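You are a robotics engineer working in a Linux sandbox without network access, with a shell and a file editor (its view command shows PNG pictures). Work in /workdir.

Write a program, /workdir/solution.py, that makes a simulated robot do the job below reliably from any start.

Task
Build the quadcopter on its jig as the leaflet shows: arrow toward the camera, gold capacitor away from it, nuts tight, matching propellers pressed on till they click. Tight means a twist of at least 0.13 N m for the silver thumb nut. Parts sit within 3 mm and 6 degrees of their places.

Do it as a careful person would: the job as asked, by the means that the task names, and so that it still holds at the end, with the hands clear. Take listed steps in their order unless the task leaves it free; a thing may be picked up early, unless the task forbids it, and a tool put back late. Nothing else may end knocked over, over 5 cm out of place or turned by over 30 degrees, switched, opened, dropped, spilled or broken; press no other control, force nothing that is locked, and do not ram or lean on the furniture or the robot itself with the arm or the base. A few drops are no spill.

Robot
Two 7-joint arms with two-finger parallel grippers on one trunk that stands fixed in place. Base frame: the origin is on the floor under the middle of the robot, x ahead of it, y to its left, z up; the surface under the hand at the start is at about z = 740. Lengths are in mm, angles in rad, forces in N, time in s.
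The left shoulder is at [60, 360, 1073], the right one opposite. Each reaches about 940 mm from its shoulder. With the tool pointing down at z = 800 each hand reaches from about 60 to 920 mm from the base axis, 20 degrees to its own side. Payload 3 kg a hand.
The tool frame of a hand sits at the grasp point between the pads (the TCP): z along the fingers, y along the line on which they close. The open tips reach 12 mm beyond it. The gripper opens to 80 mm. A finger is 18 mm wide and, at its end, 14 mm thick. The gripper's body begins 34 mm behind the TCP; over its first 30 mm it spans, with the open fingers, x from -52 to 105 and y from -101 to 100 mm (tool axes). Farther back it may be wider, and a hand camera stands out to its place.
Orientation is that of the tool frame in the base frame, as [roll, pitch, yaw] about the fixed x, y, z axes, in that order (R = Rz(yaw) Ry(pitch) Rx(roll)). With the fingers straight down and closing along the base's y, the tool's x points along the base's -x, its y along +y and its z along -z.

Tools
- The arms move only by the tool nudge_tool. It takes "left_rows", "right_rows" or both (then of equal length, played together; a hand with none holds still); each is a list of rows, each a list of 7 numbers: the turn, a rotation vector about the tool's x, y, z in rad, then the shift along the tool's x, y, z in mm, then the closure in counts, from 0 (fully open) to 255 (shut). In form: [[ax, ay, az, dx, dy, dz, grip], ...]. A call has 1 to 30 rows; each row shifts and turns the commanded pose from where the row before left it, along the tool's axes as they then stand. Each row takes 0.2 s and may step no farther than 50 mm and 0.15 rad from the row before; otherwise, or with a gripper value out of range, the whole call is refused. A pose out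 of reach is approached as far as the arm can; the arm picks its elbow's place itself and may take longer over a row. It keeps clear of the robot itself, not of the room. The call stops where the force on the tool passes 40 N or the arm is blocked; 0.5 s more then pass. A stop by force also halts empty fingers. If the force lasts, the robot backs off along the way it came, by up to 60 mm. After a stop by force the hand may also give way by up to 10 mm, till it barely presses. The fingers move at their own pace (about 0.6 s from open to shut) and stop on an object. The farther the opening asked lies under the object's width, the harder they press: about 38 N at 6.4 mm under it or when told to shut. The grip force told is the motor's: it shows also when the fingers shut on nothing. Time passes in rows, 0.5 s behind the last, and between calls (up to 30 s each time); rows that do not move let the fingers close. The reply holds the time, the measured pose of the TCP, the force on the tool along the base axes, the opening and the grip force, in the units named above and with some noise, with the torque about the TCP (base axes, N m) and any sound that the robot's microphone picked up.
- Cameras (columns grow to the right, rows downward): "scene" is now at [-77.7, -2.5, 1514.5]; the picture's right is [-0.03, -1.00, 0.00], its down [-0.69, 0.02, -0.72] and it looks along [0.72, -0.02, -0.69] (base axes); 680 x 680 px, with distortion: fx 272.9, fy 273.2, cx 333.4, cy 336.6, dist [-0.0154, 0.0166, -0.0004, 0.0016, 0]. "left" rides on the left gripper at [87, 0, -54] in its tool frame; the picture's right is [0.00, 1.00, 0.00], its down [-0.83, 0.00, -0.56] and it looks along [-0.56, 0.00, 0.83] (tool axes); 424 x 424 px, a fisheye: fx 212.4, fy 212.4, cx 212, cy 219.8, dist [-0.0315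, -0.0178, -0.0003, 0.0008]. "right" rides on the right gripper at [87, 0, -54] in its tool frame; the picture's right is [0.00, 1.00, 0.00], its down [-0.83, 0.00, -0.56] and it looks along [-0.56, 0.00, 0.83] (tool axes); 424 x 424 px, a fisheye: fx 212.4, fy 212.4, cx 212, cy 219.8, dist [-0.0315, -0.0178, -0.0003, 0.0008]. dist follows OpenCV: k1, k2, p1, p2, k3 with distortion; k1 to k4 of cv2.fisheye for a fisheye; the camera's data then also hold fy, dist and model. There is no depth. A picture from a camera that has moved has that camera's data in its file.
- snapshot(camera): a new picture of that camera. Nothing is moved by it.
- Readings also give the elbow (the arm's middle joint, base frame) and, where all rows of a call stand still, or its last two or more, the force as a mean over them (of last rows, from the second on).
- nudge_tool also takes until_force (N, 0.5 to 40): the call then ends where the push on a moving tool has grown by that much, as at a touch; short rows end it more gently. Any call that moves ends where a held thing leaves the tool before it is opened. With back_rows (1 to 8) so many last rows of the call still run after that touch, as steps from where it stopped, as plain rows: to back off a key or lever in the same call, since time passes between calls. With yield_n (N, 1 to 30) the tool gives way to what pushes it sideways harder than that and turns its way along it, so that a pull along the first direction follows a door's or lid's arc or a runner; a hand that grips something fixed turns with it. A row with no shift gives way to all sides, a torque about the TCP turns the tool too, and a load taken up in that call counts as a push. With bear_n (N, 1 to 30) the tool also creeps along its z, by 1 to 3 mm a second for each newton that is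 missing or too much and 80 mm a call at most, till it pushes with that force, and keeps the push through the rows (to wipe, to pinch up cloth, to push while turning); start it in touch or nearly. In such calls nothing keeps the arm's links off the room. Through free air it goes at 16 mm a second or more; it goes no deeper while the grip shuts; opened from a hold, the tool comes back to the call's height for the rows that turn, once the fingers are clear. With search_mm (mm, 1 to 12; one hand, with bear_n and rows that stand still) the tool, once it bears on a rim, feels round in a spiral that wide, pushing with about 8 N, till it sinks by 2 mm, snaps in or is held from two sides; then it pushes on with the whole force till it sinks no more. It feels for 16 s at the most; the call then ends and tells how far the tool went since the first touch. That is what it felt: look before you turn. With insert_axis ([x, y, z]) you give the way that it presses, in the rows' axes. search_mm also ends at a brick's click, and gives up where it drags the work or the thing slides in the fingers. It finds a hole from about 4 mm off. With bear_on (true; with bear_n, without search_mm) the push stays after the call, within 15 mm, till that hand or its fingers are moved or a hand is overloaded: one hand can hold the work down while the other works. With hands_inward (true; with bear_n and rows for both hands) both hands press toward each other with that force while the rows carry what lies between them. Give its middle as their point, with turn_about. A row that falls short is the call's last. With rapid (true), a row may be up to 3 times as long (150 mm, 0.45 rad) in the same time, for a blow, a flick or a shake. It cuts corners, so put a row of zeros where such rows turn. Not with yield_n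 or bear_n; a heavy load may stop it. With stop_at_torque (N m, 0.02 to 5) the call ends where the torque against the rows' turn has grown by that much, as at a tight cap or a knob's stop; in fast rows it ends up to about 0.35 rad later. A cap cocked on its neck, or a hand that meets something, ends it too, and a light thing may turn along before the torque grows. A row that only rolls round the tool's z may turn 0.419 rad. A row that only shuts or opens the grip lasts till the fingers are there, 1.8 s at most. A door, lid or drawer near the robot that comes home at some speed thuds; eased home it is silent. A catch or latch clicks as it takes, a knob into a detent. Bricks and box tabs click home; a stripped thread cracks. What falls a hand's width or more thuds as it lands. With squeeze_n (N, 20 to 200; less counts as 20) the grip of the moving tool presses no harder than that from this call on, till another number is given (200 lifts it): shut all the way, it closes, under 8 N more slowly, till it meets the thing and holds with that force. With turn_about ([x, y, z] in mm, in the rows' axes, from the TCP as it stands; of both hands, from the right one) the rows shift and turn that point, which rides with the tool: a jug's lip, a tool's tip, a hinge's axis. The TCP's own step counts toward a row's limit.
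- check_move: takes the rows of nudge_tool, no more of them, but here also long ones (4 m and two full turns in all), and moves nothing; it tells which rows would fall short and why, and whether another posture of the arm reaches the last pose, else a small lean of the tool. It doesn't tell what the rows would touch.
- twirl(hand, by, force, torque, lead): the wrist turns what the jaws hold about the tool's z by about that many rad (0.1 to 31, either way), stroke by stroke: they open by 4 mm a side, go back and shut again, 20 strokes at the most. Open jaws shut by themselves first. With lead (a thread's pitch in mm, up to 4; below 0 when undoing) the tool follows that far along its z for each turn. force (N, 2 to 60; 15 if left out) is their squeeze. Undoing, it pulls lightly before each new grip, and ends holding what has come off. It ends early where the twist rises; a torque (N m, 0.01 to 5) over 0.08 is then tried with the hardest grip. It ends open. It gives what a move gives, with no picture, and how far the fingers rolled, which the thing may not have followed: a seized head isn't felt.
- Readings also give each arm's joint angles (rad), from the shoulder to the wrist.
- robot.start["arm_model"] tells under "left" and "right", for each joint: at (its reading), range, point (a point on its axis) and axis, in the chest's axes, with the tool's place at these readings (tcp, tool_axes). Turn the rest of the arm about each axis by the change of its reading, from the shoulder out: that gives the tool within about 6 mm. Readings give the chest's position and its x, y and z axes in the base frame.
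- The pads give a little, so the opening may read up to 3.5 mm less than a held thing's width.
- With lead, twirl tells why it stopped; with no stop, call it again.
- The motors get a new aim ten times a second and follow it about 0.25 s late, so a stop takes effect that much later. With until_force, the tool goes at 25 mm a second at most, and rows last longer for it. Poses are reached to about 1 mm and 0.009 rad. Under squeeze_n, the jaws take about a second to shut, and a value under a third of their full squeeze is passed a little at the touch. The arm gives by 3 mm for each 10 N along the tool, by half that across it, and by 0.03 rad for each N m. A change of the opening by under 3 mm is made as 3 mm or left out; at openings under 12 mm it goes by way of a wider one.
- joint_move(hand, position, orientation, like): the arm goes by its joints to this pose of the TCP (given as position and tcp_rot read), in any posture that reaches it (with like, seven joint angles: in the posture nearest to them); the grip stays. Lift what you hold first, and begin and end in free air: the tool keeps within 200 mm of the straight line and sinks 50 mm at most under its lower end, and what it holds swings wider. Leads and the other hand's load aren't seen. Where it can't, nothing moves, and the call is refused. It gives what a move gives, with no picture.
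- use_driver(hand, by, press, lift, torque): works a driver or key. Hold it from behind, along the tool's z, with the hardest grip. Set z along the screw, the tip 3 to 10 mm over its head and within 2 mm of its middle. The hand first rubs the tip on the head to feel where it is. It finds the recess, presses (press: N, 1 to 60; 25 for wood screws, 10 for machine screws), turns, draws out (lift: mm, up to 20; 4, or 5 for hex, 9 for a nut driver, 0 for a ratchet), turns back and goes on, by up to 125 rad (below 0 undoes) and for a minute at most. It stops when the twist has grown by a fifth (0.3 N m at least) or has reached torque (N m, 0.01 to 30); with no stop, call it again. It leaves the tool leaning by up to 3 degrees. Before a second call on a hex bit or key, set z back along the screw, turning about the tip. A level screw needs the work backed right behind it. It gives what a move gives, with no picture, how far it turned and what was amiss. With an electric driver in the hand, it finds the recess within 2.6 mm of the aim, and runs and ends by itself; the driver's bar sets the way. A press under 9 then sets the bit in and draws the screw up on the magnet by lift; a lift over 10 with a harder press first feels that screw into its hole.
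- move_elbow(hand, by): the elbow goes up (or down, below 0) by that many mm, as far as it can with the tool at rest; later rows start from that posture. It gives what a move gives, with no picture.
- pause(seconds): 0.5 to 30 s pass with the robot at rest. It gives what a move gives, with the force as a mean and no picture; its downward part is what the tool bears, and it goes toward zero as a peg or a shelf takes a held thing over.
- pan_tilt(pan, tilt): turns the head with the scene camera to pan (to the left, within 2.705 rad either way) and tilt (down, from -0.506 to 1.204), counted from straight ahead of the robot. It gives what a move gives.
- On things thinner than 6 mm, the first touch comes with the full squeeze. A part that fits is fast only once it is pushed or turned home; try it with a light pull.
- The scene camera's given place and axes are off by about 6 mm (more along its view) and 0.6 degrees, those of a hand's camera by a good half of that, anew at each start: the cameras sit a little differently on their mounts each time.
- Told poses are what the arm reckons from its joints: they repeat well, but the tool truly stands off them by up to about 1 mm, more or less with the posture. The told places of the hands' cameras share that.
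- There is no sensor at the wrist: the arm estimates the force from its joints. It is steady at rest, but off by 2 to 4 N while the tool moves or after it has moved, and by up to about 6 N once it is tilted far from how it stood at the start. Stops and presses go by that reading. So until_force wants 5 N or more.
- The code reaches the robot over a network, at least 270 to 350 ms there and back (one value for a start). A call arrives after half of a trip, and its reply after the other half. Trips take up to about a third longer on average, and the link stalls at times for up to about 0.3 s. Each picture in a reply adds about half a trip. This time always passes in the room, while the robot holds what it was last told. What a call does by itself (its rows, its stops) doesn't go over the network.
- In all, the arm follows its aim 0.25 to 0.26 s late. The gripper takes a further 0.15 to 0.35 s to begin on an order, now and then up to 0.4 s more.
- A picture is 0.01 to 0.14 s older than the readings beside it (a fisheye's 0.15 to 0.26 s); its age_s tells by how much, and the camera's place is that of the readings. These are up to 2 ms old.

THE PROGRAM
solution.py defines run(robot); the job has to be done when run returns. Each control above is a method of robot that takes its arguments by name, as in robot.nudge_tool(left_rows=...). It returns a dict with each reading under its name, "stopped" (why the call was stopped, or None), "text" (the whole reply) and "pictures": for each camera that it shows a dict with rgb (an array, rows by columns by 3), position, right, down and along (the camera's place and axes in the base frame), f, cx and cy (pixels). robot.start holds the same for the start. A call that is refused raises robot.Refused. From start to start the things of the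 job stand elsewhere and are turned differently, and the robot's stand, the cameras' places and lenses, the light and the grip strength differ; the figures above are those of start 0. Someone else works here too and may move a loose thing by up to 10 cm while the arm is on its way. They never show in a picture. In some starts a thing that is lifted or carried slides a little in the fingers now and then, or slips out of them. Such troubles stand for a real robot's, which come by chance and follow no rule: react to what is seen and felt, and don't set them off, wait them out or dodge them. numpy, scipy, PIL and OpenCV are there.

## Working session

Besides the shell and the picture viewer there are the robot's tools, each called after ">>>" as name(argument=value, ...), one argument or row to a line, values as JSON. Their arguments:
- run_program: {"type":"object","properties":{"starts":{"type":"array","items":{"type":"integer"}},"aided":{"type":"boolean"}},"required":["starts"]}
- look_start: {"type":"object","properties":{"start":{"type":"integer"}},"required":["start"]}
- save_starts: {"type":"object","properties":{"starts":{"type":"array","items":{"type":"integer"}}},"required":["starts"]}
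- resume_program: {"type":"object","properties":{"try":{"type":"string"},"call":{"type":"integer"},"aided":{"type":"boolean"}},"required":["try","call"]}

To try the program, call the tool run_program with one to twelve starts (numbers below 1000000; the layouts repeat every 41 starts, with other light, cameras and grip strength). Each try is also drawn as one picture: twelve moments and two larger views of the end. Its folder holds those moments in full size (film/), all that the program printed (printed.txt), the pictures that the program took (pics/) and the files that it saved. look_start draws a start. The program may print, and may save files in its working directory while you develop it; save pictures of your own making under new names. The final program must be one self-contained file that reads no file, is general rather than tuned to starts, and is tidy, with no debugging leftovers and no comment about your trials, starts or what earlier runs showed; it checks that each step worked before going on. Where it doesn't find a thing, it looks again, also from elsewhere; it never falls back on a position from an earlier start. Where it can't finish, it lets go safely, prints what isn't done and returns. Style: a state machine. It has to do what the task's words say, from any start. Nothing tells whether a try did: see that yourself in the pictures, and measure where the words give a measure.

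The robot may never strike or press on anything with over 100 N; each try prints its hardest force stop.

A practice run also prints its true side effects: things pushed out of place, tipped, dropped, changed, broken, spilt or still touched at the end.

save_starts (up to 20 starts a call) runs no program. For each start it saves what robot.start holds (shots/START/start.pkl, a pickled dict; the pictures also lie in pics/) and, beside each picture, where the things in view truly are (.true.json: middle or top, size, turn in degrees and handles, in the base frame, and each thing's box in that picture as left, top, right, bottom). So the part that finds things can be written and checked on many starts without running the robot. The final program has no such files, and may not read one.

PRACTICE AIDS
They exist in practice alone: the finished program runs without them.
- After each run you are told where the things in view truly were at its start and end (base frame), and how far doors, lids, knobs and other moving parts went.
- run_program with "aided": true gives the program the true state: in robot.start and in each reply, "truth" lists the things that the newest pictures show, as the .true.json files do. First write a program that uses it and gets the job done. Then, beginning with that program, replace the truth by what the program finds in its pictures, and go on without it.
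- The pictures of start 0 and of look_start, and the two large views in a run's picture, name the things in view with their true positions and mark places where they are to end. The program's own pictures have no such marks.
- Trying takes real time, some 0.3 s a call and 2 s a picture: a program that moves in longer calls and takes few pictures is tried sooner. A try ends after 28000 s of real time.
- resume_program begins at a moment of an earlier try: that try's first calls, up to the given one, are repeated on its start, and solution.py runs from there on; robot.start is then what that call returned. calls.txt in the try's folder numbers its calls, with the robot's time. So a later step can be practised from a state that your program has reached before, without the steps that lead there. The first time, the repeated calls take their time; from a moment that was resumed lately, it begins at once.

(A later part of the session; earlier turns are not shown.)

>>> run_program(
  starts=[62,79,83,84,85,86,87,88],
  aided=true,
)

```text
start 62: the program ran to its end; ended at 2599 s after 984 calls; force stops 0; side effects: none; picture: runs/028_start62/film.png
truly, at the start (base frame, mm): orange motor arm middle [680.0, 352.0, 778.0], turned -1.0 degrees; green motor arm middle [679.0, 292.0, 778.0], turned -1.0 degrees; orange motor arm middle [677.0, 172.0, 778.0], turned -1.0 degrees; green motor arm middle [678.0, 232.0, 778.0], turned -1.0 degrees; speed controller middle [793.0, -215.0, 763.0], turned -82.0 degrees; flight controller middle [879.0, -203.0, 763.0], turned -82.0 degrees; top plate middle [856.0, -332.0, 765.0], turned -82.0 degrees; red sleeve middle [708.0, -211.0, 763.0], turned -82.0 degrees; red sleeve middle [716.0, -270.0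, 763.0], turned -82.0 degrees; red sleeve middle [724.0, -330.0, 763.0], turned -82.0 degrees; red sleeve middle [732.0, -389.0, 763.0], turned -82.0 degrees; small orange propeller middle [911.0, 365.0, 750.0], turned -2.0 degrees; small green propeller middle [852.0, 438.0, 750.0], turned 30.0 degrees; small orange propeller middle [910.0, 295.0, 750.0], turned -9.0 degrees; small green propeller middle [889.0, 131.0, 750.0], turned -31.0 degrees; silver thumb nut middle [644.0, -219.0, 755.0], turned -172.0 degrees
truly, at the end (base frame, mm): orange motor arm middle [696.0, 54.0, 780.0], turned 135.0 degrees; green motor arm middle [696.0, -54.0, 780.0], turned -135.0 degrees; orange motor arm middle [803.0, -53.0, 780.0], turned -44.0 degrees; green motor arm middle [803.0, 54.0, 780.0], turned 45.0 degrees; speed controller middle [754.0, 0.0, 774.0], turned -90.0 degrees; flight controller middle [750.0, 0.0, 783.0], turned -90.0 degrees; top plate middle [750.0, 0.0, 806.0], turned -90.0 degrees; red sleeve middle [782.0, -32.0, 784.0], turned -105.0 degrees; red sleeve middle [718.0, -32.0, 784.0], turned -67.0 degrees; red sleeve middle [718.0, 32.0, 784.0], turned -115.0 degrees; small orange propeller middle [662.0, 88.0, 797.0], turned -45.0 degrees; small green propeller middle [837.0, 89.0, 797.0], turned 47.0 degrees; small orange propeller middle [838.0, -87.0, 797.0], turned -46.0 degrees; small green propeller middle [661.0, -88.0, 797.0], turned 44.0 degrees; silver thumb nut middle [782.0, 32.0, 809.0], turned 155.0 degrees; silver thumb nut middle [782.0, -32.0, 809.0], turned 135.0 degrees
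top plate: the part slipped out of the fingers
The quadcopter is built.

start 79: the program ran to its end; ended at 990 s after 471 calls; force stops 0; side effects: none; picture: runs/028_start79/film.png
truly, at the start (base frame, mm): orange motor arm middle [662.0, 377.0, 778.0], turned 4.0 degrees; green motor arm middle [666.0, 317.0, 778.0], turned 4.0 degrees; orange motor arm middle [675.0, 198.0, 778.0], turned 4.0 degrees; green motor arm middle [671.0, 258.0, 778.0], turned 4.0 degrees; speed controller middle [773.0, -252.0, 763.0], turned -92.0 degrees; flight controller middle [859.0, -254.0, 763.0], turned -92.0 degrees; top plate middle [816.0, -378.0, 765.0], turned -92.0 degrees; red sleeve middle [690.0, -234.0, 763.0], turned -92.0 degrees; red sleeve middle [688.0, -294.0, 763.0], turned -92.0 degrees; red sleeve middle [686.0, -354.0, 763.0], turned -92.0 degrees; red sleeve middle [685.0, -414.0, 763.0], turned -92.0 degrees; small orange propeller middle [863.0, 369.0, 750.0], turned 0.0 degrees; small green propeller middle [846.0, 437.0, 750.0], turned -27.0 degrees; small orange propeller middle [913.0, 278.0, 750.0], turned -1.0 degrees; small green propeller middle [820.0, 129.0, 750.0], turned -31.0 degrees; silver thumb nut middle [625.0, -233.0, 755.0], turned 178.0 degrees
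truly, at the end (base frame, mm): orange motor arm middle [804.0, -53.0, 779.0], turned -45.0 degrees; green motor arm middle [695.0, -53.0, 780.0], turned -136.0 degrees; orange motor arm middle [695.0, -89.0, 748.0], turned -95.0 degrees; green motor arm middle [804.0, 54.0, 779.0], turned 45.0 degrees; speed controller middle [773.0, -252.0, 763.0], turned -92.0 degrees; flight controller middle [859.0, -254.0, 763.0], turned -92.0 degrees; top plate middle [816.0, -378.0, 765.0], turned -92.0 degrees; red sleeve middle [690.0, -234.0, 763.0], turned -92.0 degrees; red sleeve middle [688.0, -294.0, 763.0], turned -92.0 degrees; red sleeve middle [686.0, -354.0, 763.0], turned -92.0 degrees; red sleeve middle [685.0, -414.0, 763.0], turned -92.0 degrees; small orange propeller middle [863.0, 369.0, 750.0], turned 0.0 degrees; small green propeller middle [846.0, 437.0, 750.0], turned -27.0 degrees; small orange propeller middle [913.0, 278.0, 750.0], turned -1.0 degrees; small green propeller middle [820.0, 129.0, 750.0], turned -31.0 degrees; silver thumb nut middle [625.0, -233.0, 755.0], turned 178.0 degrees
far left motor arm: the part slipped out of the fingers
far left motor arm: the fingers didn't get round the part as they should
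far left motor arm: the part lies differently than it seemed
far right motor arm: the part slipped out of the fingers
near left motor arm: there is no way to take the part where it lies
near left motor arm: there is no way to take the part where it lies
near left motor arm: there is no way to take the part where it lies
Not done: near left motor arm, speed controller, flight controller, far left sleeve, far right sleeve, near right sleeve, near left sleeve, top plate, far left nut, far right nut, near right nut, near left nut, far right propeller, near right propeller, near left propeller, far left propeller

start 83: the program ran to its end; ended at 2443 s after 937 calls; force stops 0; side effects: none; picture: runs/028_start83/film.png
truly, at the start (base frame, mm): orange motor arm middle [650.0, 333.0, 778.0], turned 1.0 degrees; green motor arm middle [651.0, 273.0, 778.0], turned 1.0 degrees; orange motor arm middle [653.0, 153.0, 778.0], turned 1.0 degrees; green motor arm middle [652.0, 213.0, 778.0], turned 1.0 degrees; speed controller middle [789.0, -164.0, 763.0], turned -80.0 degrees; flight controller middle [874.0, -149.0, 763.0], turned -80.0 degrees; top plate middle [856.0, -279.0, 765.0], turned -80.0 degrees; red sleeve middle [704.0, -164.0, 763.0], turned -80.0 degrees; red sleeve middle [714.0, -223.0, 763.0], turned -80.0 degrees; red sleeve middle [725.0, -282.0, 763.0], turned -80.0 degrees; red sleeve middle [735.0, -341.0, 763.0], turned -80.0 degrees; small orange propeller middle [876.0, 340.0, 750.0], turned -14.0 degrees; small green propeller middle [874.0, 433.0, 750.0], turned 34.0 degrees; small orange propeller middle [809.0, 270.0, 750.0], turned -4.0 degrees; small green propeller middle [829.0, 189.0, 750.0], turned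 22.0 degrees; silver thumb nut middle [640.0, -175.0, 755.0], turned -170.0 degrees
truly, at the end (base frame, mm): orange motor arm middle [697.0, 54.0, 780.0], turned 135.0 degrees; green motor arm middle [696.0, -54.0, 780.0], turned -135.0 degrees; orange motor arm middle [803.0, -54.0, 780.0], turned -45.0 degrees; green motor arm middle [804.0, 53.0, 780.0], turned 45.0 degrees; speed controller middle [754.0, 0.0, 774.0], turned -90.0 degrees; flight controller middle [750.0, 0.0, 783.0], turned -90.0 degrees; top plate middle [750.0, 0.0, 806.0], turned -91.0 degrees; red sleeve middle [781.0, -32.0, 784.0], turned -159.0 degrees; red sleeve middle [718.0, -32.0, 784.0], turned -76.0 degrees; red sleeve middle [718.0, 32.0, 784.0], turned -101.0 degrees; small orange propeller middle [662.0, 89.0, 797.0], turned -46.0 degrees; small green propeller middle [839.0, 88.0, 797.0], turned 46.0 degrees; small orange propeller middle [838.0, -88.0, 797.0], turned -45.0 degrees; small green propeller middle [661.0, -88.0, 797.0], turned -136.0 degrees; silver thumb nut middle [782.0, 32.0, 809.0], turned 166.0 degrees; silver thumb nut middle [782.0, -32.0, 809.0], turned 147.0 degrees
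far right sleeve: the part slipped out of the fingers
The quadcopter is built.

start 84: the program ran to its end; ended at 477 s after 225 calls; force stops 0; side effects: none; picture: runs/028_start84/film.png
truly, at the start (base frame, mm): orange motor arm middle [626.0, 393.0, 778.0], turned 0.0 degrees; green motor arm middle [626.0, 333.0, 778.0], turned 0.0 degrees; orange motor arm middle [626.0, 213.0, 778.0], turned 0.0 degrees; green motor arm middle [626.0, 273.0, 778.0], turned 0.0 degrees; speed controller middle [760.0, -253.0, 763.0], turned -93.0 degrees; flight controller middle [846.0, -258.0, 763.0], turned -93.0 degrees; top plate middle [799.0, -380.0, 765.0], turned -93.0 degrees; red sleeve middle [677.0, -233.0, 763.0], turned -93.0 degrees; red sleeve middle [673.0, -293.0, 763.0], turned -93.0 degrees; red sleeve middle [670.0, -353.0, 763.0], turned -93.0 degrees; red sleeve middle [667.0, -413.0, 763.0], turned -93.0 degrees; small orange propeller middle [921.0, 327.0, 750.0], turned -7.0 degrees; small green propeller middle [847.0, 434.0, 750.0], turned -19.0 degrees; small orange propeller middle [771.0, 153.0, 750.0], turned -24.0 degrees; small green propeller middle [861.0, 250.0, 750.0], turned 30.0 degrees; silver thumb nut middle [612.0, -230.0, 755.0], turned 177.0 degrees
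truly, at the end (base frame, mm): orange motor arm middle [803.0, -54.0, 779.0], turned -45.0 degrees; green motor arm middle [696.0, -54.0, 779.0], turned -135.0 degrees; orange motor arm middle [803.0, -82.0, 754.0], turned 54.0 degrees; green motor arm middle [803.0, 53.0, 779.0], turned 45.0 degrees; speed controller middle [760.0, -253.0, 763.0], turned -93.0 degrees; flight controller middle [846.0, -258.0, 763.0], turned -93.0 degrees; top plate middle [799.0, -380.0, 765.0], turned -93.0 degrees; red sleeve middle [677.0, -233.0, 763.0], turned -93.0 degrees; red sleeve middle [673.0, -293.0, 763.0], turned -93.0 degrees; red sleeve middle [670.0, -353.0, 763.0], turned -93.0 degrees; red sleeve middle [667.0, -413.0, 763.0], turned -93.0 degrees; small orange propeller middle [921.0, 327.0, 750.0], turned -7.0 degrees; small green propeller middle [847.0, 434.0, 750.0], turned -19.0 degrees; small orange propeller middle [771.0, 153.0, 750.0], turned -24.0 degrees; small green propeller middle [861.0, 250.0, 750.0], turned 30.0 degrees; silver thumb nut middle [612.0, -230.0, 755.0], turned 177.0 degrees
far right motor arm: the part slipped out of the fingers
near left motor arm: there is no way to take the part where it lies
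near left motor arm: there is no way to take the part where it lies
near left motor arm: there is no way to take the part where it lies
Not done: near left motor arm, speed controller, flight controller, far left sleeve, far right sleeve, near right sleeve, near left sleeve, top plate, far left nut, far right nut, near right nut, near left nut, far right propeller, near right propeller, near left propeller, far left propeller

start 85: the program ran to its end; ended at 1633 s after 573 calls; force stops 0; side effects: none; picture: runs/028_start85/film.png
truly, at the start (base frame, mm): orange motor arm middle [676.0, 357.0, 778.0], turned -9.0 degrees; green motor arm middle [666.0, 298.0, 778.0], turned -9.0 degrees; orange motor arm middle [648.0, 179.0, 778.0], turned -9.0 degrees; green motor arm middle [657.0, 239.0, 778.0], turned -9.0 degrees; speed controller middle [745.0, -180.0, 763.0], turned -77.0 degrees; flight controller middle [829.0, -160.0, 763.0], turned -77.0 degrees; top plate middle [818.0, -291.0, 765.0], turned -77.0 degrees; red sleeve middle [660.0, -184.0, 763.0], turned -77.0 degrees; red sleeve middle [673.0, -243.0, 763.0], turned -77.0 degrees; red sleeve middle [687.0, -301.0, 763.0], turned -77.0 degrees; red sleeve middle [701.0, -360.0, 763.0], turned -77.0 degrees; small orange propeller middle [845.0, 330.0, 750.0], turned -7.0 degrees; small green propeller middle [941.0, 386.0, 750.0], turned 1.0 degrees; small orange propeller middle [868.0, 169.0, 750.0], turned -8.0 degrees; small green propeller middle [859.0, 257.0, 750.0], turned -14.0 degrees; silver thumb nut middle [597.0, -199.0, 755.0], turned -167.0 degrees
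truly, at the end (base frame, mm): orange motor arm middle [698.0, 55.0, 780.0], turned 132.0 degrees; green motor arm middle [694.0, -52.0, 780.0], turned -138.0 degrees; orange motor arm middle [803.0, -54.0, 780.0], turned -45.0 degrees; green motor arm middle [803.0, 53.0, 780.0], turned 46.0 degrees; speed controller middle [754.0, -1.0, 774.0], turned -91.0 degrees; flight controller middle [750.0, -1.0, 783.0], turned -91.0 degrees; top plate middle [750.0, 0.0, 806.0], turned -91.0 degrees; red sleeve middle [782.0, 31.0, 784.0], turned -71.0 degrees; red sleeve middle [781.0, -33.0, 784.0], turned -98.0 degrees; red sleeve middle [717.0, -32.0, 784.0], turned -63.0 degrees; red sleeve middle [719.0, 32.0, 784.0], turned -94.0 degrees; small orange propeller middle [845.0, 330.0, 750.0], turned -7.0 degrees; small green propeller middle [941.0, 386.0, 750.0], turned 1.0 degrees; small orange propeller middle [868.0, 169.0, 750.0], turned -8.0 degrees; small green propeller middle [859.0, 257.0, 750.0], turned -14.0 degrees; silver thumb nut middle [600.0, -203.0, 755.0], turned -85.0 degrees
near left motor arm: the part slipped out of the fingers
far left nut: the part slipped out of the fingers
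near right nut: the part slipped out of the fingers
near left nut: there is no way to take the part where it lies
near left nut: there is no way to take the part where it lies
near left nut: there is no way to take the part where it lies
Not done: near left nut, far right propeller, near right propeller, near left propeller, far left propeller

start 86: the program ran to its end; ended at 2722 s after 1124 calls; force stops 0; side effects: none; picture: runs/028_start86/film.png
truly, at the start (base frame, mm): orange motor arm middle [650.0, 363.0, 778.0], turned -5.0 degrees; green motor arm middle [645.0, 303.0, 778.0], turned -5.0 degrees; orange motor arm middle [635.0, 183.0, 778.0], turned -5.0 degrees; green motor arm middle [640.0, 243.0, 778.0], turned -5.0 degrees; speed controller middle [820.0, -219.0, 763.0], turned -103.0 degrees; flight controller middle [904.0, -238.0, 763.0], turned -103.0 degrees; top plate middle [836.0, -351.0, 765.0], turned -103.0 degrees; red sleeve middle [741.0, -185.0, 763.0], turned -103.0 degrees; red sleeve middle [728.0, -243.0, 763.0], turned -103.0 degrees; red sleeve middle [714.0, -302.0, 763.0], turned -103.0 degrees; red sleeve middle [701.0, -360.0, 763.0], turned -103.0 degrees; small orange propeller middle [893.0, 352.0, 750.0], turned -14.0 degrees; small green propeller middle [774.0, 441.0, 750.0], turned 10.0 degrees; small orange propeller middle [838.0, 274.0, 750.0], turned -16.0 degrees; small green propeller middle [856.0, 221.0, 750.0], turned -3.0 degrees; silver thumb nut middle [678.0, -170.0, 755.0], turned 167.0 degrees
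truly, at the end (base frame, mm): orange motor arm middle [696.0, 53.0, 780.0], turned 135.0 degrees; green motor arm middle [696.0, -55.0, 780.0], turned -135.0 degrees; orange motor arm middle [804.0, -53.0, 780.0], turned -44.0 degrees; green motor arm middle [803.0, 54.0, 780.0], turned 46.0 degrees; speed controller middle [754.0, 0.0, 774.0], turned -90.0 degrees; flight controller middle [750.0, 0.0, 783.0], turned -90.0 degrees; top plate middle [750.0, 0.0, 806.0], turned -90.0 degrees; red sleeve middle [782.0, -32.0, 784.0], turned -125.0 degrees; red sleeve middle [718.0, -33.0, 784.0], turned -95.0 degrees; red sleeve middle [718.0, 31.0, 784.0], turned -112.0 degrees; small orange propeller middle [661.0, 87.0, 797.0], turned -45.0 degrees; small green propeller middle [837.0, 89.0, 797.0], turned 47.0 degrees; small orange propeller middle [839.0, -87.0, 797.0], turned 135.0 degrees; small green propeller middle [661.0, -89.0, 797.0], turned 44.0 degrees; silver thumb nut middle [782.0, 32.0, 809.0], turned 134.0 degrees; silver thumb nut middle [782.0, -32.0, 809.0], turned 110.0 degrees
near left propeller: the part slipped out of the fingers
The quadcopter is built.

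start 87: the program ran to its end; ended at 2176 s after 827 calls; force stops 0; side effects: none; picture: runs/028_start87/film.png
truly, at the start (base frame, mm): orange motor arm middle [638.0, 448.0, 778.0], turned -2.0 degrees; green motor arm middle [635.0, 388.0, 778.0], turned -2.0 degrees; orange motor arm middle [630.0, 269.0, 778.0], turned -2.0 degrees; green motor arm middle [633.0, 329.0, 778.0], turned -2.0 degrees; speed controller middle [815.0, -273.0, 763.0], turned -93.0 degrees; flight controller middle [901.0, -278.0, 763.0], turned -93.0 degrees; top plate middle [855.0, -401.0, 765.0], turned -93.0 degrees; red sleeve middle [732.0, -254.0, 763.0], turned -93.0 degrees; red sleeve middle [729.0, -314.0, 763.0], turned -93.0 degrees; red sleeve middle [726.0, -374.0, 763.0], turned -93.0 degrees; red sleeve middle [723.0, -434.0, 763.0], turned -93.0 degrees; small orange propeller middle [895.0, 349.0, 750.0], turned 1.0 degrees; small green propeller middle [807.0, 434.0, 750.0], turned 29.0 degrees; small orange propeller middle [910.0, 161.0, 750.0], turned 16.0 degrees; small green propeller middle [756.0, 152.0, 750.0], turned -29.0 degrees; silver thumb nut middle [667.0, -251.0, 755.0], turned 177.0 degrees
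truly, at the end (base frame, mm): orange motor arm middle [696.0, 54.0, 780.0], turned 135.0 degrees; green motor arm middle [696.0, -54.0, 780.0], turned -135.0 degrees; orange motor arm middle [804.0, -53.0, 780.0], turned -44.0 degrees; green motor arm middle [803.0, 53.0, 780.0], turned 44.0 degrees; speed controller middle [754.0, 0.0, 774.0], turned -90.0 degrees; flight controller middle [750.0, 0.0, 783.0], turned -90.0 degrees; top plate middle [750.0, 0.0, 806.0], turned -90.0 degrees; red sleeve middle [781.0, -32.0, 784.0], turned -110.0 degrees; red sleeve middle [718.0, -32.0, 784.0], turned -75.0 degrees; red sleeve middle [718.0, 32.0, 784.0], turned -109.0 degrees; small orange propeller middle [661.0, 88.0, 797.0], turned -45.0 degrees; small green propeller middle [838.0, 88.0, 797.0], turned 46.0 degrees; small orange propeller middle [839.0, -87.0, 797.0], turned -46.0 degrees; small green propeller middle [661.0, -89.0, 797.0], turned 45.0 degrees; silver thumb nut middle [782.0, 32.0, 809.0], turned 155.0 degrees; silver thumb nut middle [782.0, -32.0, 809.0], turned 131.0 degrees
The quadcopter is built.

start 88: the program ran to its end; ended at 3540 s after 1267 calls; force stops 0; side effects: none; picture: runs/028_start88/film.png
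truly, at the start (base frame, mm): orange motor arm middle [633.0, 380.0, 778.0], turned 13.0 degrees; green motor arm middle [647.0, 322.0, 778.0], turned 13.0 degrees; orange motor arm middle [673.0, 205.0, 778.0], turned 13.0 degrees; green motor arm middle [660.0, 263.0, 778.0], turned 13.0 degrees; speed controller middle [793.0, -266.0, 763.0], turned -94.0 degrees; flight controller middle [879.0, -272.0, 763.0], turned -94.0 degrees; top plate middle [831.0, -394.0, 765.0], turned -94.0 degrees; red sleeve middle [711.0, -246.0, 763.0], turned -94.0 degrees; red sleeve middle [707.0, -306.0, 763.0], turned -94.0 degrees; red sleeve middle [703.0, -366.0, 763.0], turned -94.0 degrees; red sleeve middle [699.0, -425.0, 763.0], turned -94.0 degrees; small orange propeller middle [862.0, 346.0, 750.0], turned 8.0 degrees; small green propeller middle [759.0, 456.0, 750.0], turned 0.0 degrees; small orange propeller middle [859.0, 275.0, 750.0], turned -2.0 degrees; small green propeller middle [825.0, 148.0, 750.0], turned 35.0 degrees; silver thumb nut middle [646.0, -242.0, 755.0], turned 176.0 degrees
truly, at the end (base frame, mm): orange motor arm middle [697.0, 54.0, 780.0], turned 135.0 degrees; green motor arm middle [695.0, -54.0, 780.0], turned -136.0 degrees; orange motor arm middle [803.0, -54.0, 780.0], turned -45.0 degrees; green motor arm middle [804.0, 53.0, 780.0], turned 44.0 degrees; speed controller middle [754.0, 0.0, 774.0], turned -91.0 degrees; flight controller middle [750.0, 0.0, 783.0], turned -91.0 degrees; top plate middle [750.0, 0.0, 806.0], turned -91.0 degrees; red sleeve middle [781.0, -33.0, 784.0], turned -113.0 degrees; red sleeve middle [718.0, 32.0, 784.0], turned -113.0 degrees; red sleeve middle [717.0, -32.0, 784.0], turned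 -80.0 degrees; small orange propeller middle [662.0, 89.0, 797.0], turned -45.0 degrees; small green propeller middle [839.0, 87.0, 797.0], turned 46.0 degrees; small orange propeller middle [838.0, -88.0, 797.0], turned -44.0 degrees; small green propeller middle [660.0, -88.0, 797.0], turned 44.0 degrees; silver thumb nut middle [782.0, 32.0, 809.0], turned 158.0 degrees; silver thumb nut middle [782.0, -32.0, 809.0], turned 131.0 degrees
near left motor arm: the part slipped out of the fingers
far right sleeve: the part slipped out of the fingers
far right sleeve: the part doesn't seem to sit on its seat
far right sleeve: the part doesn't seem to sit on its seat
far right sleeve: there is no way to take the part where it lies
near left sleeve: there is no way to take the part where it lies
near right propeller: the part slipped out of the fingers
near right propeller: the part has slid in the fingers
near right propeller: the part lies differently than it seemed
The quadcopter is built.
```

```bash
cd /workdir && wc -l src/*.py && cat src/a_geom.py src/b_models.py
```

```text
  166 src/a_geom.py
  303 src/b_models.py
  423 src/c_vision.py
  149 src/d_hand.py
  145 src/e_plan.py
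  546 src/f_job.py
 1732 total
import itertools
from contextlib import suppress
from dataclasses import dataclass
from functools import cached_property, lru_cache

import cv2
import numpy as np
from scipy.spatial import cKDTree
from scipy.spatial.transform import Rotation

# ---------------------------------------------------------------- poses (4 x 4 matrices, mm)


def pose(position=(0, 0, 0), rotation=None):
    matrix = np.eye(4)
    matrix[:3, 3] = position
    if rotation is not None:
        matrix[:3, :3] = rotation
    return matrix


def spin(vector):
    """A pure turn by a rotation vector."""
    return pose(rotation=Rotation.from_rotvec(vector).as_matrix())


def flat(x, y, z=0.0, yaw=0.0):
    """An upright pose."""
    return pose((x, y, z)) @ spin((0, 0, yaw))


def step(vector):
    """A pose from three shifts and a rotation vector."""
    return pose(vector[:3]) @ spin(vector[3:])


def step_of(matrix):
    return np.append(matrix[:3, 3], Rotation.from_matrix(matrix[:3, :3]).as_rotvec())


def inv(matrix):
    back = matrix[:3, :3].T
    return pose(-back @ matrix[:3, 3], back)


def apply(matrix, points):
    return np.asarray(points, float) @ matrix[:3, :3].T + matrix[:3, 3]


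def yaw_of(matrix):
    return float(np.arctan2(matrix[1, 0], matrix[0, 0]))


def wrap(angle, period=2 * np.pi):
    return (angle + period / 2) % period - period / 2


def raised(matrix, height):
    return pose((0, 0, height)) @ matrix


def length(vector):
    return np.linalg.norm(vector, axis=-1)


def about(matrix, point, change):
    """The pose after a change in the base's axes that is made about this point of it."""
    pivot = apply(matrix, point)
    return pose(pivot) @ change @ pose(-pivot) @ matrix


def tilt_of(matrix):
    return float(np.arccos(np.clip(matrix[2, 2], -1, 1)))


def righted(matrix, point, share=1.0):
    """The pose with a share of its tilt taken out, about this point of it."""
    axis = np.cross(matrix[:3, 2], (0, 0, 1)) + (1e-9, 0, 0)
    return about(matrix, point, spin(axis / length(axis) * tilt_of(matrix) * share))


# ---------------------------------------------------------------- shapes


class Solid:
    """A convex prism or frustum: two rings of corners, joined by side faces, of one stuff."""

    def __init__(self, low, high, stuff, smooth=False):
        self.low, self.high = np.asarray(low, float), np.asarray(high, float)
        self.stuff, self.smooth = stuff, smooth
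        self.corners = np.vstack([self.low, self.high])
        self.middle = self.corners.mean(0)
        self.radius = length(self.corners - self.middle).max()
        along = np.roll(self.low + self.high, -1, 0) - self.low - self.high
        caps = [np.cross(ring - self.middle, np.roll(ring, -1, 0) - self.middle).sum(0)
                for ring in (self.low, self.high)]
        normals = np.vstack([np.cross(along, self.high - self.low), caps])
        anchors = np.vstack([self.low, self.low[:1], self.high[:1]])
        normals *= (np.sign(((anchors - self.middle) * normals).sum(1)) / length(normals))[:, None]
        self.normals, self.offsets = normals, (self.corners @ normals.T).max(0)

    def moved(self, matrix):
        return Solid(apply(matrix, self.low), apply(matrix, self.high), self.stuff, self.smooth)

    def entry(self, origin, rays):
        """How far each ray goes before it enters the solid (inf: it misses)."""
        far = np.full(len(rays), np.inf)
        toward = self.middle - origin
        near = np.flatnonzero(toward @ toward - (rays @ toward) ** 2 < self.radius ** 2)
        if len(near):
            slope = rays[near] @ self.normals.T
            reach = (self.offsets - self.normals @ origin) / np.where(slope == 0, 1e-12, slope)
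            enter = np.where(slope < 0, reach, -np.inf).max(1)
            leave = np.where(slope >= 0, reach, np.inf).min(1)
            far[near] = np.where((enter <= leave) & (enter > 0), enter, np.inf)
        return far

    def gap(self, points):
        """A lower bound of each point's distance from the solid (below 0: inside)."""
        return (points @ self.normals.T - self.offsets).max(1)

    def normals_at(self, points):
        return self.normals[(points @ self.normals.T - self.offsets).argmax(-1)]

    def wires(self):
        """Points along its edges, at most 4 mm apart."""
        n = len(self.low)
        every = max(n // 8, 1)
        pairs = [(ring[i], ring[(i + every) % n]) for ring in (self.low, self.high) for i in range(0, n, every)]
        pairs += list(zip(self.low[::every], self.high[::every]))
        return np.vstack([np.linspace(a, b, int(length(b - a) / 4) + 1, endpoint=False) for a, b in pairs])

    def outlines(self, eye):
        """The edges that can show from eye, each as a chain of corner numbers."""
        n = len(self.low)
        ring = np.append(np.arange(n), 0)
        faces_eye = self.normals[:n] @ eye > self.offsets[:n]
        before = np.roll(faces_eye, 1)
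        uprights = np.flatnonzero(faces_eye != before if self.smooth else faces_eye | before)
        return [ring, ring + n] + [np.array([i, i + n]) for i in uprights]


def prism(outline, z0, z1, stuff, smooth=False):
    outline = np.asarray(outline, float)
    low, high = (np.column_stack([outline, np.full(len(outline), z)]) for z in (z0, z1))
    return Solid(low, high, stuff, smooth)


def box(x0, x1, y0, y1, z0, z1, stuff):
    return prism([(x0, y0), (x1, y0), (x1, y1), (x0, y1)], z0, z1, stuff)


def rod(x, y, radius, z0, z1, stuff, top_radius=None, sides=32):
    angles = np.arange(sides) * 2 * np.pi / sides
    rings = [np.column_stack([x + r * np.cos(angles), y + r * np.sin(angles), np.full(sides, z)])
             for r, z in ((radius, z0), (top_radius or radius, z1))]
    return Solid(*rings, stuff, smooth=True)


def rounded_square(half, corner, z0, z1, stuff):
    outline = [((half - corner) * np.sign(np.cos(q * np.pi / 2 + 0.7)) + corner * np.cos(angle),
                (half - corner) * np.sign(np.sin(q * np.pi / 2 + 0.7)) + corner * np.sin(angle))
               for q in range(4) for angle in (q + np.linspace(0, 1, 6)) * np.pi / 2]
    return prism(outline, z0, z1, stuff, smooth=True)


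# ---------------------------------------------------------------- what the things look like

# Brightness and two hues (see tint), then the spread of the brightness and of the hues.
LOOKS = {
    "vague": (0, 0, 0, 1e3, 1e3),
    "table": (-0.74, -0.051, -0.067, 0.3, 0.018),
    "wood": (-0.7, 0.065, 0.12, 0.35, 0.028),
    "paper": (-0.15, 0.004, 0.02, 0.25, 0.02),
    "grey": (-0.42, -0.004, -0.005, 0.27, 0.014),
    "black": (-1.42, 0.005, 0.005, 0.3, 0.033),
    "pad": (-1.12, -0.004, -0.005, 0.22, 0.02),
    "finger": (-0.04, -0.005, -0.005, 0.22, 0.018),
    "steel": (-0.3, 0, 0, 0.4, 0.02),
    "silver": (-0.23, 0.005, 0.012, 0.3, 0.022),
    "white": (-0.05, 0.004, 0.02, 0.27, 0.02),
    "gold": (-0.42, 0.088, 0.263, 0.3, 0.04),
    "amber": (-0.55, 0.158, 0.194, 0.3, 0.04),
    "green": (-0.62, -0.2, 0.17, 0.33, 0.05),
    "orange": (-0.5, 0.255, 0.228, 0.33, 0.05),
    "red": (-1.3, 0.37, 0.205, 0.38, 0.105),
    "blue": (-1.0, -0.06, -0.165, 0.3, 0.05),
    "board": (-0.91, -0.175, 0.04, 0.3, 0.05),
    "hole": (-1.8, 0.07, 0.08, 0.45, 0.1),
}

CORNERS = [(1, 1), (1, -1), (-1, -1), (-1, 1)]
BOLT, BOLT_TOP = 32.0, 71.5
PIN, PIN_TOP = 15.25, 50.0
FRAME_TOP = 22.0
MOTOR_OUT = 124.8
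TRAY_TOP = 8.0


def jig_solids():
    """The jig with the frame on it. The origin is on the table; the frame's camera looks along -x."""
    solids = [box(-49.9, 49.9, -49.9, 49.9, 0, 18, "grey"),
              rounded_square(41.9, 8.4, 18, FRAME_TOP, "black"),
              box(40, 73.3, -11.6, 11.6, 18, FRAME_TOP, "black"),
              box(51.9, 73.8, -8, 8, 20.1, 29.4, "gold"),
              box(-77.4, -40, -14.4, 14.4, 18, FRAME_TOP, "black"),
              box(-74, -53, -10, 10, 20, 40, "black"),
              box(-86, -74, -7, 7, 22, 37, "vague")]
    for side in (1, -1):
        solids += [box(-24, 24, 42.2 * side, 49 * side, 18, 24.3, "grey"),
                   box(-74.8, -52.1, 9.8 * side, 13.5 * side, FRAME_TOP, 41.5, "amber")]
    for sx, sy in CORNERS:
        outward = flat(0, 0, 0, np.arctan2(sy, sx))
        solids += [box(42.2 * sx, 49 * sx, 15.9 * sy, 26.1 * sy, 18, 24.3, "grey"),
                   box(50, 113.6, -11, 11, 0, 4.8, "grey").moved(outward),
                   box(112.6, 134.7, -10.9, 10.9, 0, 21.2, "grey").moved(outward),
                   rod(sx * BOLT, sy * BOLT, 2.56, FRAME_TOP, 60.4, "vague", sides=12),
                   rod(sx * BOLT, sy * BOLT, 2.69, 60.4, 71.2, "steel", sides=12),
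                   rod(sx * PIN, sy * PIN, 1.36, FRAME_TOP, 36, "vague", sides=12),
                   rod(sx * PIN, sy * PIN, 1.36, 36, 49.8, "steel", sides=12)]
    return solids


def arm_solids(colour):
    """A motor arm. The origin is under the motor's shaft; the bar points along -x."""
    return [box(-111.8, -10, -7.5, 7.5, 0, 5.95, "black"),
            box(-43, -26.8, -7.67, 7.67, -0.1, 6.8, colour),
            rod(0, 0, 13.4, 0, 18.8, "black"),
            rod(0, 0, 14.06, 18.8, 21.9, colour),
            rod(0, 0, 14.06, 21.9, 23.8, colour, top_radius=12.1),
            rod(0, 0, 10.5, 23.8, 23.85, "vague", sides=12),
            rod(0, 0, 1.94, 23.8, 32, "steel", sides=12),
            rod(BOLT * 2 ** 0.5 - MOTOR_OUT, 0, 2.43, 5.95, 5.97, "hole", sides=16),
            rod(PIN * 2 ** 0.5 - MOTOR_OUT, 0, 1.46, 5.95, 5.97, "hole", sides=16)]


def propeller_solids(colour, blade_pitch):
    edge = [(7, 3.85), (14, 6.42), (23, 8.22), (34, 8.86), (45, 7.45), (55, 5.3), (62.7, 1.73)]
    blade = prism(edge + [(x, -y) for x, y in edge[::-1]], -0.4, 0.4, colour, smooth=True)
    hub = [(0, 8.58), (14.06, 8.58), (17, 6.71), (19, 4.05), (19.94, 2)]
    return ([rod(0, 0, r0, z0, z1, colour, top_radius=r1) for (z0, r0), (z1, r1) in zip(hub, hub[1:])]
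            + [blade.moved(flat(0, 0, 6.2, yaw) @ spin((blade_pitch, 0, 0))) for yaw in (0, np.pi)])


def grommets(height):
    return [solid for sx, sy in CORNERS for solid in (
        rod(sx * PIN, sy * PIN, 3.45, 0, height, "gold", sides=16),
        rod(sx * PIN, sy * PIN, 1.62, height, height + 0.02, "hole", sides=12))]


def speed_controller_solids():
    """The gold capacitor lies toward +x."""
    capacitor = rod(0, 0, 3.86, -8.84, 8.84, "gold", sides=16)
    return [rounded_square(20.9, 3.4, 4.1, 5.9, "blue"),
            box(-9.94, 9.94, -20.95, 20.95, 5.9, 8.87, "white"),
            capacitor.moved(pose((25.2, 0, 5.3)) @ spin((np.pi / 2, 0, 0)))] + grommets(9.75)


def flight_controller_solids():
    """The arrow points toward -x."""
    return [rounded_square(19.4, 3.5, 3.7, 5.6, "board"),
            box(-7.07, 7.07, 12.9, 19.55, 5.6, 8.9, "white"),
            box(-7.07, 7.07, -19.55, -12.9, 5.6, 8.9, "white"),
            box(-5.7, 5.3, -3.17, 3.17, 5.6, 5.8, "white"),
            prism([(-5.7, -8.43), (-5.7, 8.43), (-17.2, 0)], 5.6, 5.8, "white"),
            box(8.05, 15.9, -3.93, 3.93, 5.6, 6.4, "black")] + grommets(9.5)


def plate_solids():
    return ([rounded_square(40.6, 7.7, 0, 3.5, "black"), rod(0, 0, 12.06, 3.5, 13.85, "white"),
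             rod(0, 0, 12.06, 13.85, 15.1, "white", top_radius=11.06)]
            + [rod(sx * BOLT, sy * BOLT, 2.6, 3.5, 3.52, "vague", sides=16) for sx, sy in CORNERS])


def bore(radius, height):
    return [rod(0, 0, radius, z, z + 0.02, "hole", sides=16) for z in (-0.02, height)]


def sleeve_solids():
    return [rod(0, 0, 5.77, 0, 30.1, "red")] + bore(2.53, 30.1)


def nut_solids():
    return [rod(0, 0, 5.5, 0, 5, "silver"), rod(0, 0, 9.14, 5, 15.1, "silver")] + bore(2.59, 15.1)


@dataclass(frozen=True)
class Hold:
    """A place on a part where the fingers can take it."""
    width: float                # between the fingers
    depth: float                # how high over the part's foot the finger tips end
    along: float = 0            # where along the part's x
    headings: tuple = (0,)      # how the hand may be turned against the part, in degrees
    cost: float = 0


@dataclass(eq=False)
class Kind:
    name: str
    solids: list
    mark: str                   # the stuff by which it is spotted
    mark_area: float
    period: float               # the turn after which it looks the same (0: it is round)
    holds: tuple = ()
    sway: float = 0.35          # how far it may lean from standing or lying, once it has fallen
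    reversible: bool = False
    plain: bool = False         # it has so few features that other things pass for it easily

    @cached_property
    def frame(self):
        """Points along all its edges."""
        return np.vstack([solid.wires() for solid in self.solids])

    @cached_property
    def middle(self):
        return (self.frame.min(0) + self.frame.max(0)) / 2

    @cached_property
    def size(self):
        return length(self.frame - self.middle).max()

    @cached_property
    def skin(self):
        """Points on its surface, with their normals and stuffs. Small patches get more than their share."""
        even = np.arange(60000)[:, None] * 1.2207440846 ** -np.arange(1.0, 4) % 1
        points = self.frame.min(0) - 1 + even * (np.ptp(self.frame, axis=0) + 2)
        gaps = np.array([solid.gap(points) for solid in self.solids]).T
        found = {}
        for point, gap in zip(points[np.abs(gaps.min(1) - 0.3) < 0.3], gaps[np.abs(gaps.min(1) - 0.3) < 0.3]):
            solid = self.solids[gap.argmin()]
            normal = solid.normals_at(point)
            if solid.stuff not in ("vague", "hole"):
                found.setdefault(solid.stuff, []).append((point - gap.min() * normal, normal))
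        scale = 200 / sum(len(patch) ** 0.6 for patch in found.values())
        chosen = [(*sample, stuff) for stuff, patch in found.items()
                  for sample in patch[:round(scale * len(patch) ** 0.6)]]
        return [np.array(column) for column in zip(*chosen)]

    def turns(self):
        """The turns that leave it as it is."""
        return [flat(0, 0, 0, yaw) for yaw in np.arange(0, 2 * np.pi - 0.01, self.period or np.pi / 12)]

    def like(self, place, wanted):
        """The pose that is the same as place for such a part, and nearest to the wanted one."""
        yaw = yaw_of(inv(place) @ wanted)
        return place @ flat(0, 0, 0, yaw - wrap(yaw, self.period) if self.period else yaw)

    def way_up(self, place):
        if self.reversible and place[2, 2] < 0:
            return about(place, self.middle, spin(np.pi * place[:3, 0]))
        return place


def motor_arm(colour):
    bar = [Hold(15, depth, along, (0, 180), 0.7 * (depth > 0) + abs(along + 48) / 10)
           for depth in (-3, 1.4) for along in (-48, -54, -42)]
    return Kind(f"{colour} motor arm", arm_solids(colour), colour, 450, 2 * np.pi,
                (*bar, Hold(27.5, 7.5, 0, (90, 270), 12)))


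def propeller(colour, blade_pitch):
    return Kind(f"{colour} propeller", propeller_solids(colour, blade_pitch), colour, 1300, np.pi,
                (Hold(17.2, 3, 0, (0, 12, -12, 22, -22)), Hold(17.2, 6, 0, (0, 22, -22, 30, -30), 5),
                 Hold(17.2, 9.5, 0, (90, 50, 130), 14)))


JIG = Kind("jig", jig_solids(), "gold", 400, 2 * np.pi)
STAND = [solid for solid in JIG.solids if solid.stuff == "grey"]
FRAME = [solid for solid in JIG.solids if solid not in STAND]
ARMS = {colour: motor_arm(colour) for colour in ("green", "orange")}
MOTOR = Kind("motor", [rod(0, 0, 14.06, 0, 23.8, "black")], "black", 620, 0, (Hold(28.1, 12),))
PROPELLERS = {"green": propeller("green", -0.33), "orange": propeller("orange", 0.33)}
SPEED_CONTROLLER = Kind("speed controller", speed_controller_solids(), "white", 700, 2 * np.pi,
                        (Hold(41.8, 1.5, 0, (0, 180)),))
FLIGHT_CONTROLLER = Kind("flight controller", flight_controller_solids(), "board", 700, 2 * np.pi,
                         (*(Hold(39, 1.5, along, (0, 180), abs(along) / 8) for along in (0, -5, 5)),
                          Hold(38.8, 1.5, 0, (90, 270), 3)))
SLEEVE = Kind("red sleeve", sleeve_solids(), "red", 280, 0, (Hold(11.5, 14),), reversible=True)
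PLATE = Kind("top plate", plate_solids(), "white", 520, np.pi / 2, (Hold(24.1, 4.8, 0, (0, 20, -20, 45)),))
NUT = Kind("thumb nut", nut_solids(), "silver", 230, 0, (Hold(18.3, 5.5),), sway=0, plain=True)
KINDS = [*ARMS.values(), *PROPELLERS.values(), PLATE, SPEED_CONTROLLER, FLIGHT_CONTROLLER, SLEEVE, NUT]


@dataclass(eq=False)
class Thing:
    kind: Kind
    place: np.ndarray

    @property
    def shape(self):
        return self.place, self.kind.solids

    @property
    def middle(self):
        return apply(self.place, self.kind.middle)

    @property
    def frame(self):
        return apply(self.place, self.kind.frame)


@dataclass(eq=False)
class Step:
    """A part to fit."""
    name: str
    kind: Kind
    seat: np.ndarray            # where its foot ends
    post: float                 # how far the posts that take it stand out there
    play: float = 2.5           # how high over its seat it may stop when it is put on
    base: "Step" = None         # the step whose part carries this one, where the jig doesn't
    fast: bool = True           # false as long as it has yet to be tightened or clicked
    part: Thing = None          # the part, once it sits there


def leaflet():
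    """The steps of the leaflet, in its order."""
    arms, sleeves, nuts, propellers = [], [], [], []
    arm_top = FRAME_TOP + 6

    def on_jig(name, kind, seat, post_top=BOLT_TOP, **more):
        return Step(name, kind, seat, post_top - seat[2, 3], **more)

    for (sx, sy), corner in zip(CORNERS, ("far left", "far right", "near right", "near left")):
        colour = "green" if sx == sy else "orange"
        outward = flat(0, 0, FRAME_TOP, np.arctan2(sy, sx))
        arms.append(on_jig(f"{corner} motor arm", ARMS[colour], outward @ flat(MOTOR_OUT, 0)))
        sleeves.append(on_jig(f"{corner} sleeve", SLEEVE, flat(sx * BOLT, sy * BOLT, arm_top)))
        nuts.append(on_jig(f"{corner} nut", NUT, flat(sx * BOLT, sy * BOLT, arm_top + 33.5), play=6.5, fast=False))
        propellers.append(Step(f"{corner} propeller", PROPELLERS[colour], flat(0, 0, 24), 9, 4, arms[-1], False))
    boards = [on_jig(kind.name, kind, flat(0, 0, foot), PIN_TOP)
              for kind, foot in ((SPEED_CONTROLLER, arm_top), (FLIGHT_CONTROLLER, arm_top + 9.8))]
    plate = on_jig(PLATE.name, PLATE, flat(0, 0, arm_top + 30))
    # The far left propeller goes on last, as it would be in the way of a hand that reaches behind the jig.
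    return arms + boards + sleeves + [plate] + nuts + propellers[1:] + propellers[:1]


@lru_cache(maxsize=64)
def hand_solids(gap):
    """The hand as its own camera sees it, in the tool's frame."""
    solids = [box(-14.1, 14.1, -100, 100, -90, -33.55, "finger")]
    for side in (1, -1):
        def ring(half, inner, outer, z):
            return [(x, side * (gap / 2 + y), z) for x, y in
                    ((0.2 - half, inner), (0.2 + half, inner), (0.2 + half, outer), (0.2 - half, outer))]

        solids += [Solid(ring(8.75, 0, 3, -4.7), ring(8.75, 0, 3, 10.65), "vague"),
                   Solid(ring(8.7, 3, 9.4, -4.65), ring(8.7, 3, 9.4, 10.6), "pad"),
                   Solid(ring(8.7, 9.4, 14.4, -5), ring(8.7, 9.4, 14.4, 10.7), "finger"),
                   Solid(ring(9.1, 8, 15.5, -5), ring(10.25, 18, 26.1, -22.75), "finger"),
                   Solid(ring(10.4, 11.6, 25.2, -34), ring(10.4, 11.6, 25.2, -22.75), "finger")]
    return solids


@lru_cache(maxsize=64)
def hand_hull(narrow, wide):
    """The room that the hand takes, in the tool's frame, with the fingers anywhere between two gaps."""
    lens = prism([(68, -60), (90, -44), (106, -64), (86, -84)], -16, 16, "black")
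    solids = [box(-21, 21, -101, 101, -110, -33.5, "finger"), box(-53, 0, -28, 28, -100, -45, "black"),
              lens.moved(spin((np.pi / 2, 0, 0))), box(0, 90, -8, 8, -100, -62, "black"),
              rod(0, 0, 50, -260, -95, "finger", sides=12)]
    for side in (1, -1):
        inner, outer = side * narrow / 2, side * (wide / 2 + 15.5)
        link = prism([(inner, -5), (outer, -5), (outer + 11 * side, -22), (outer + 11 * side, -34), (inner, -34)],
                     -10.5, 10.5, "finger")
        solids += [box(-9, 9, inner, outer, -6, 12, "pad"),
                   link.moved(pose(rotation=[[0, 0, 1], [1, 0, 0], [0, 1, 0]]))]
    return solids
```

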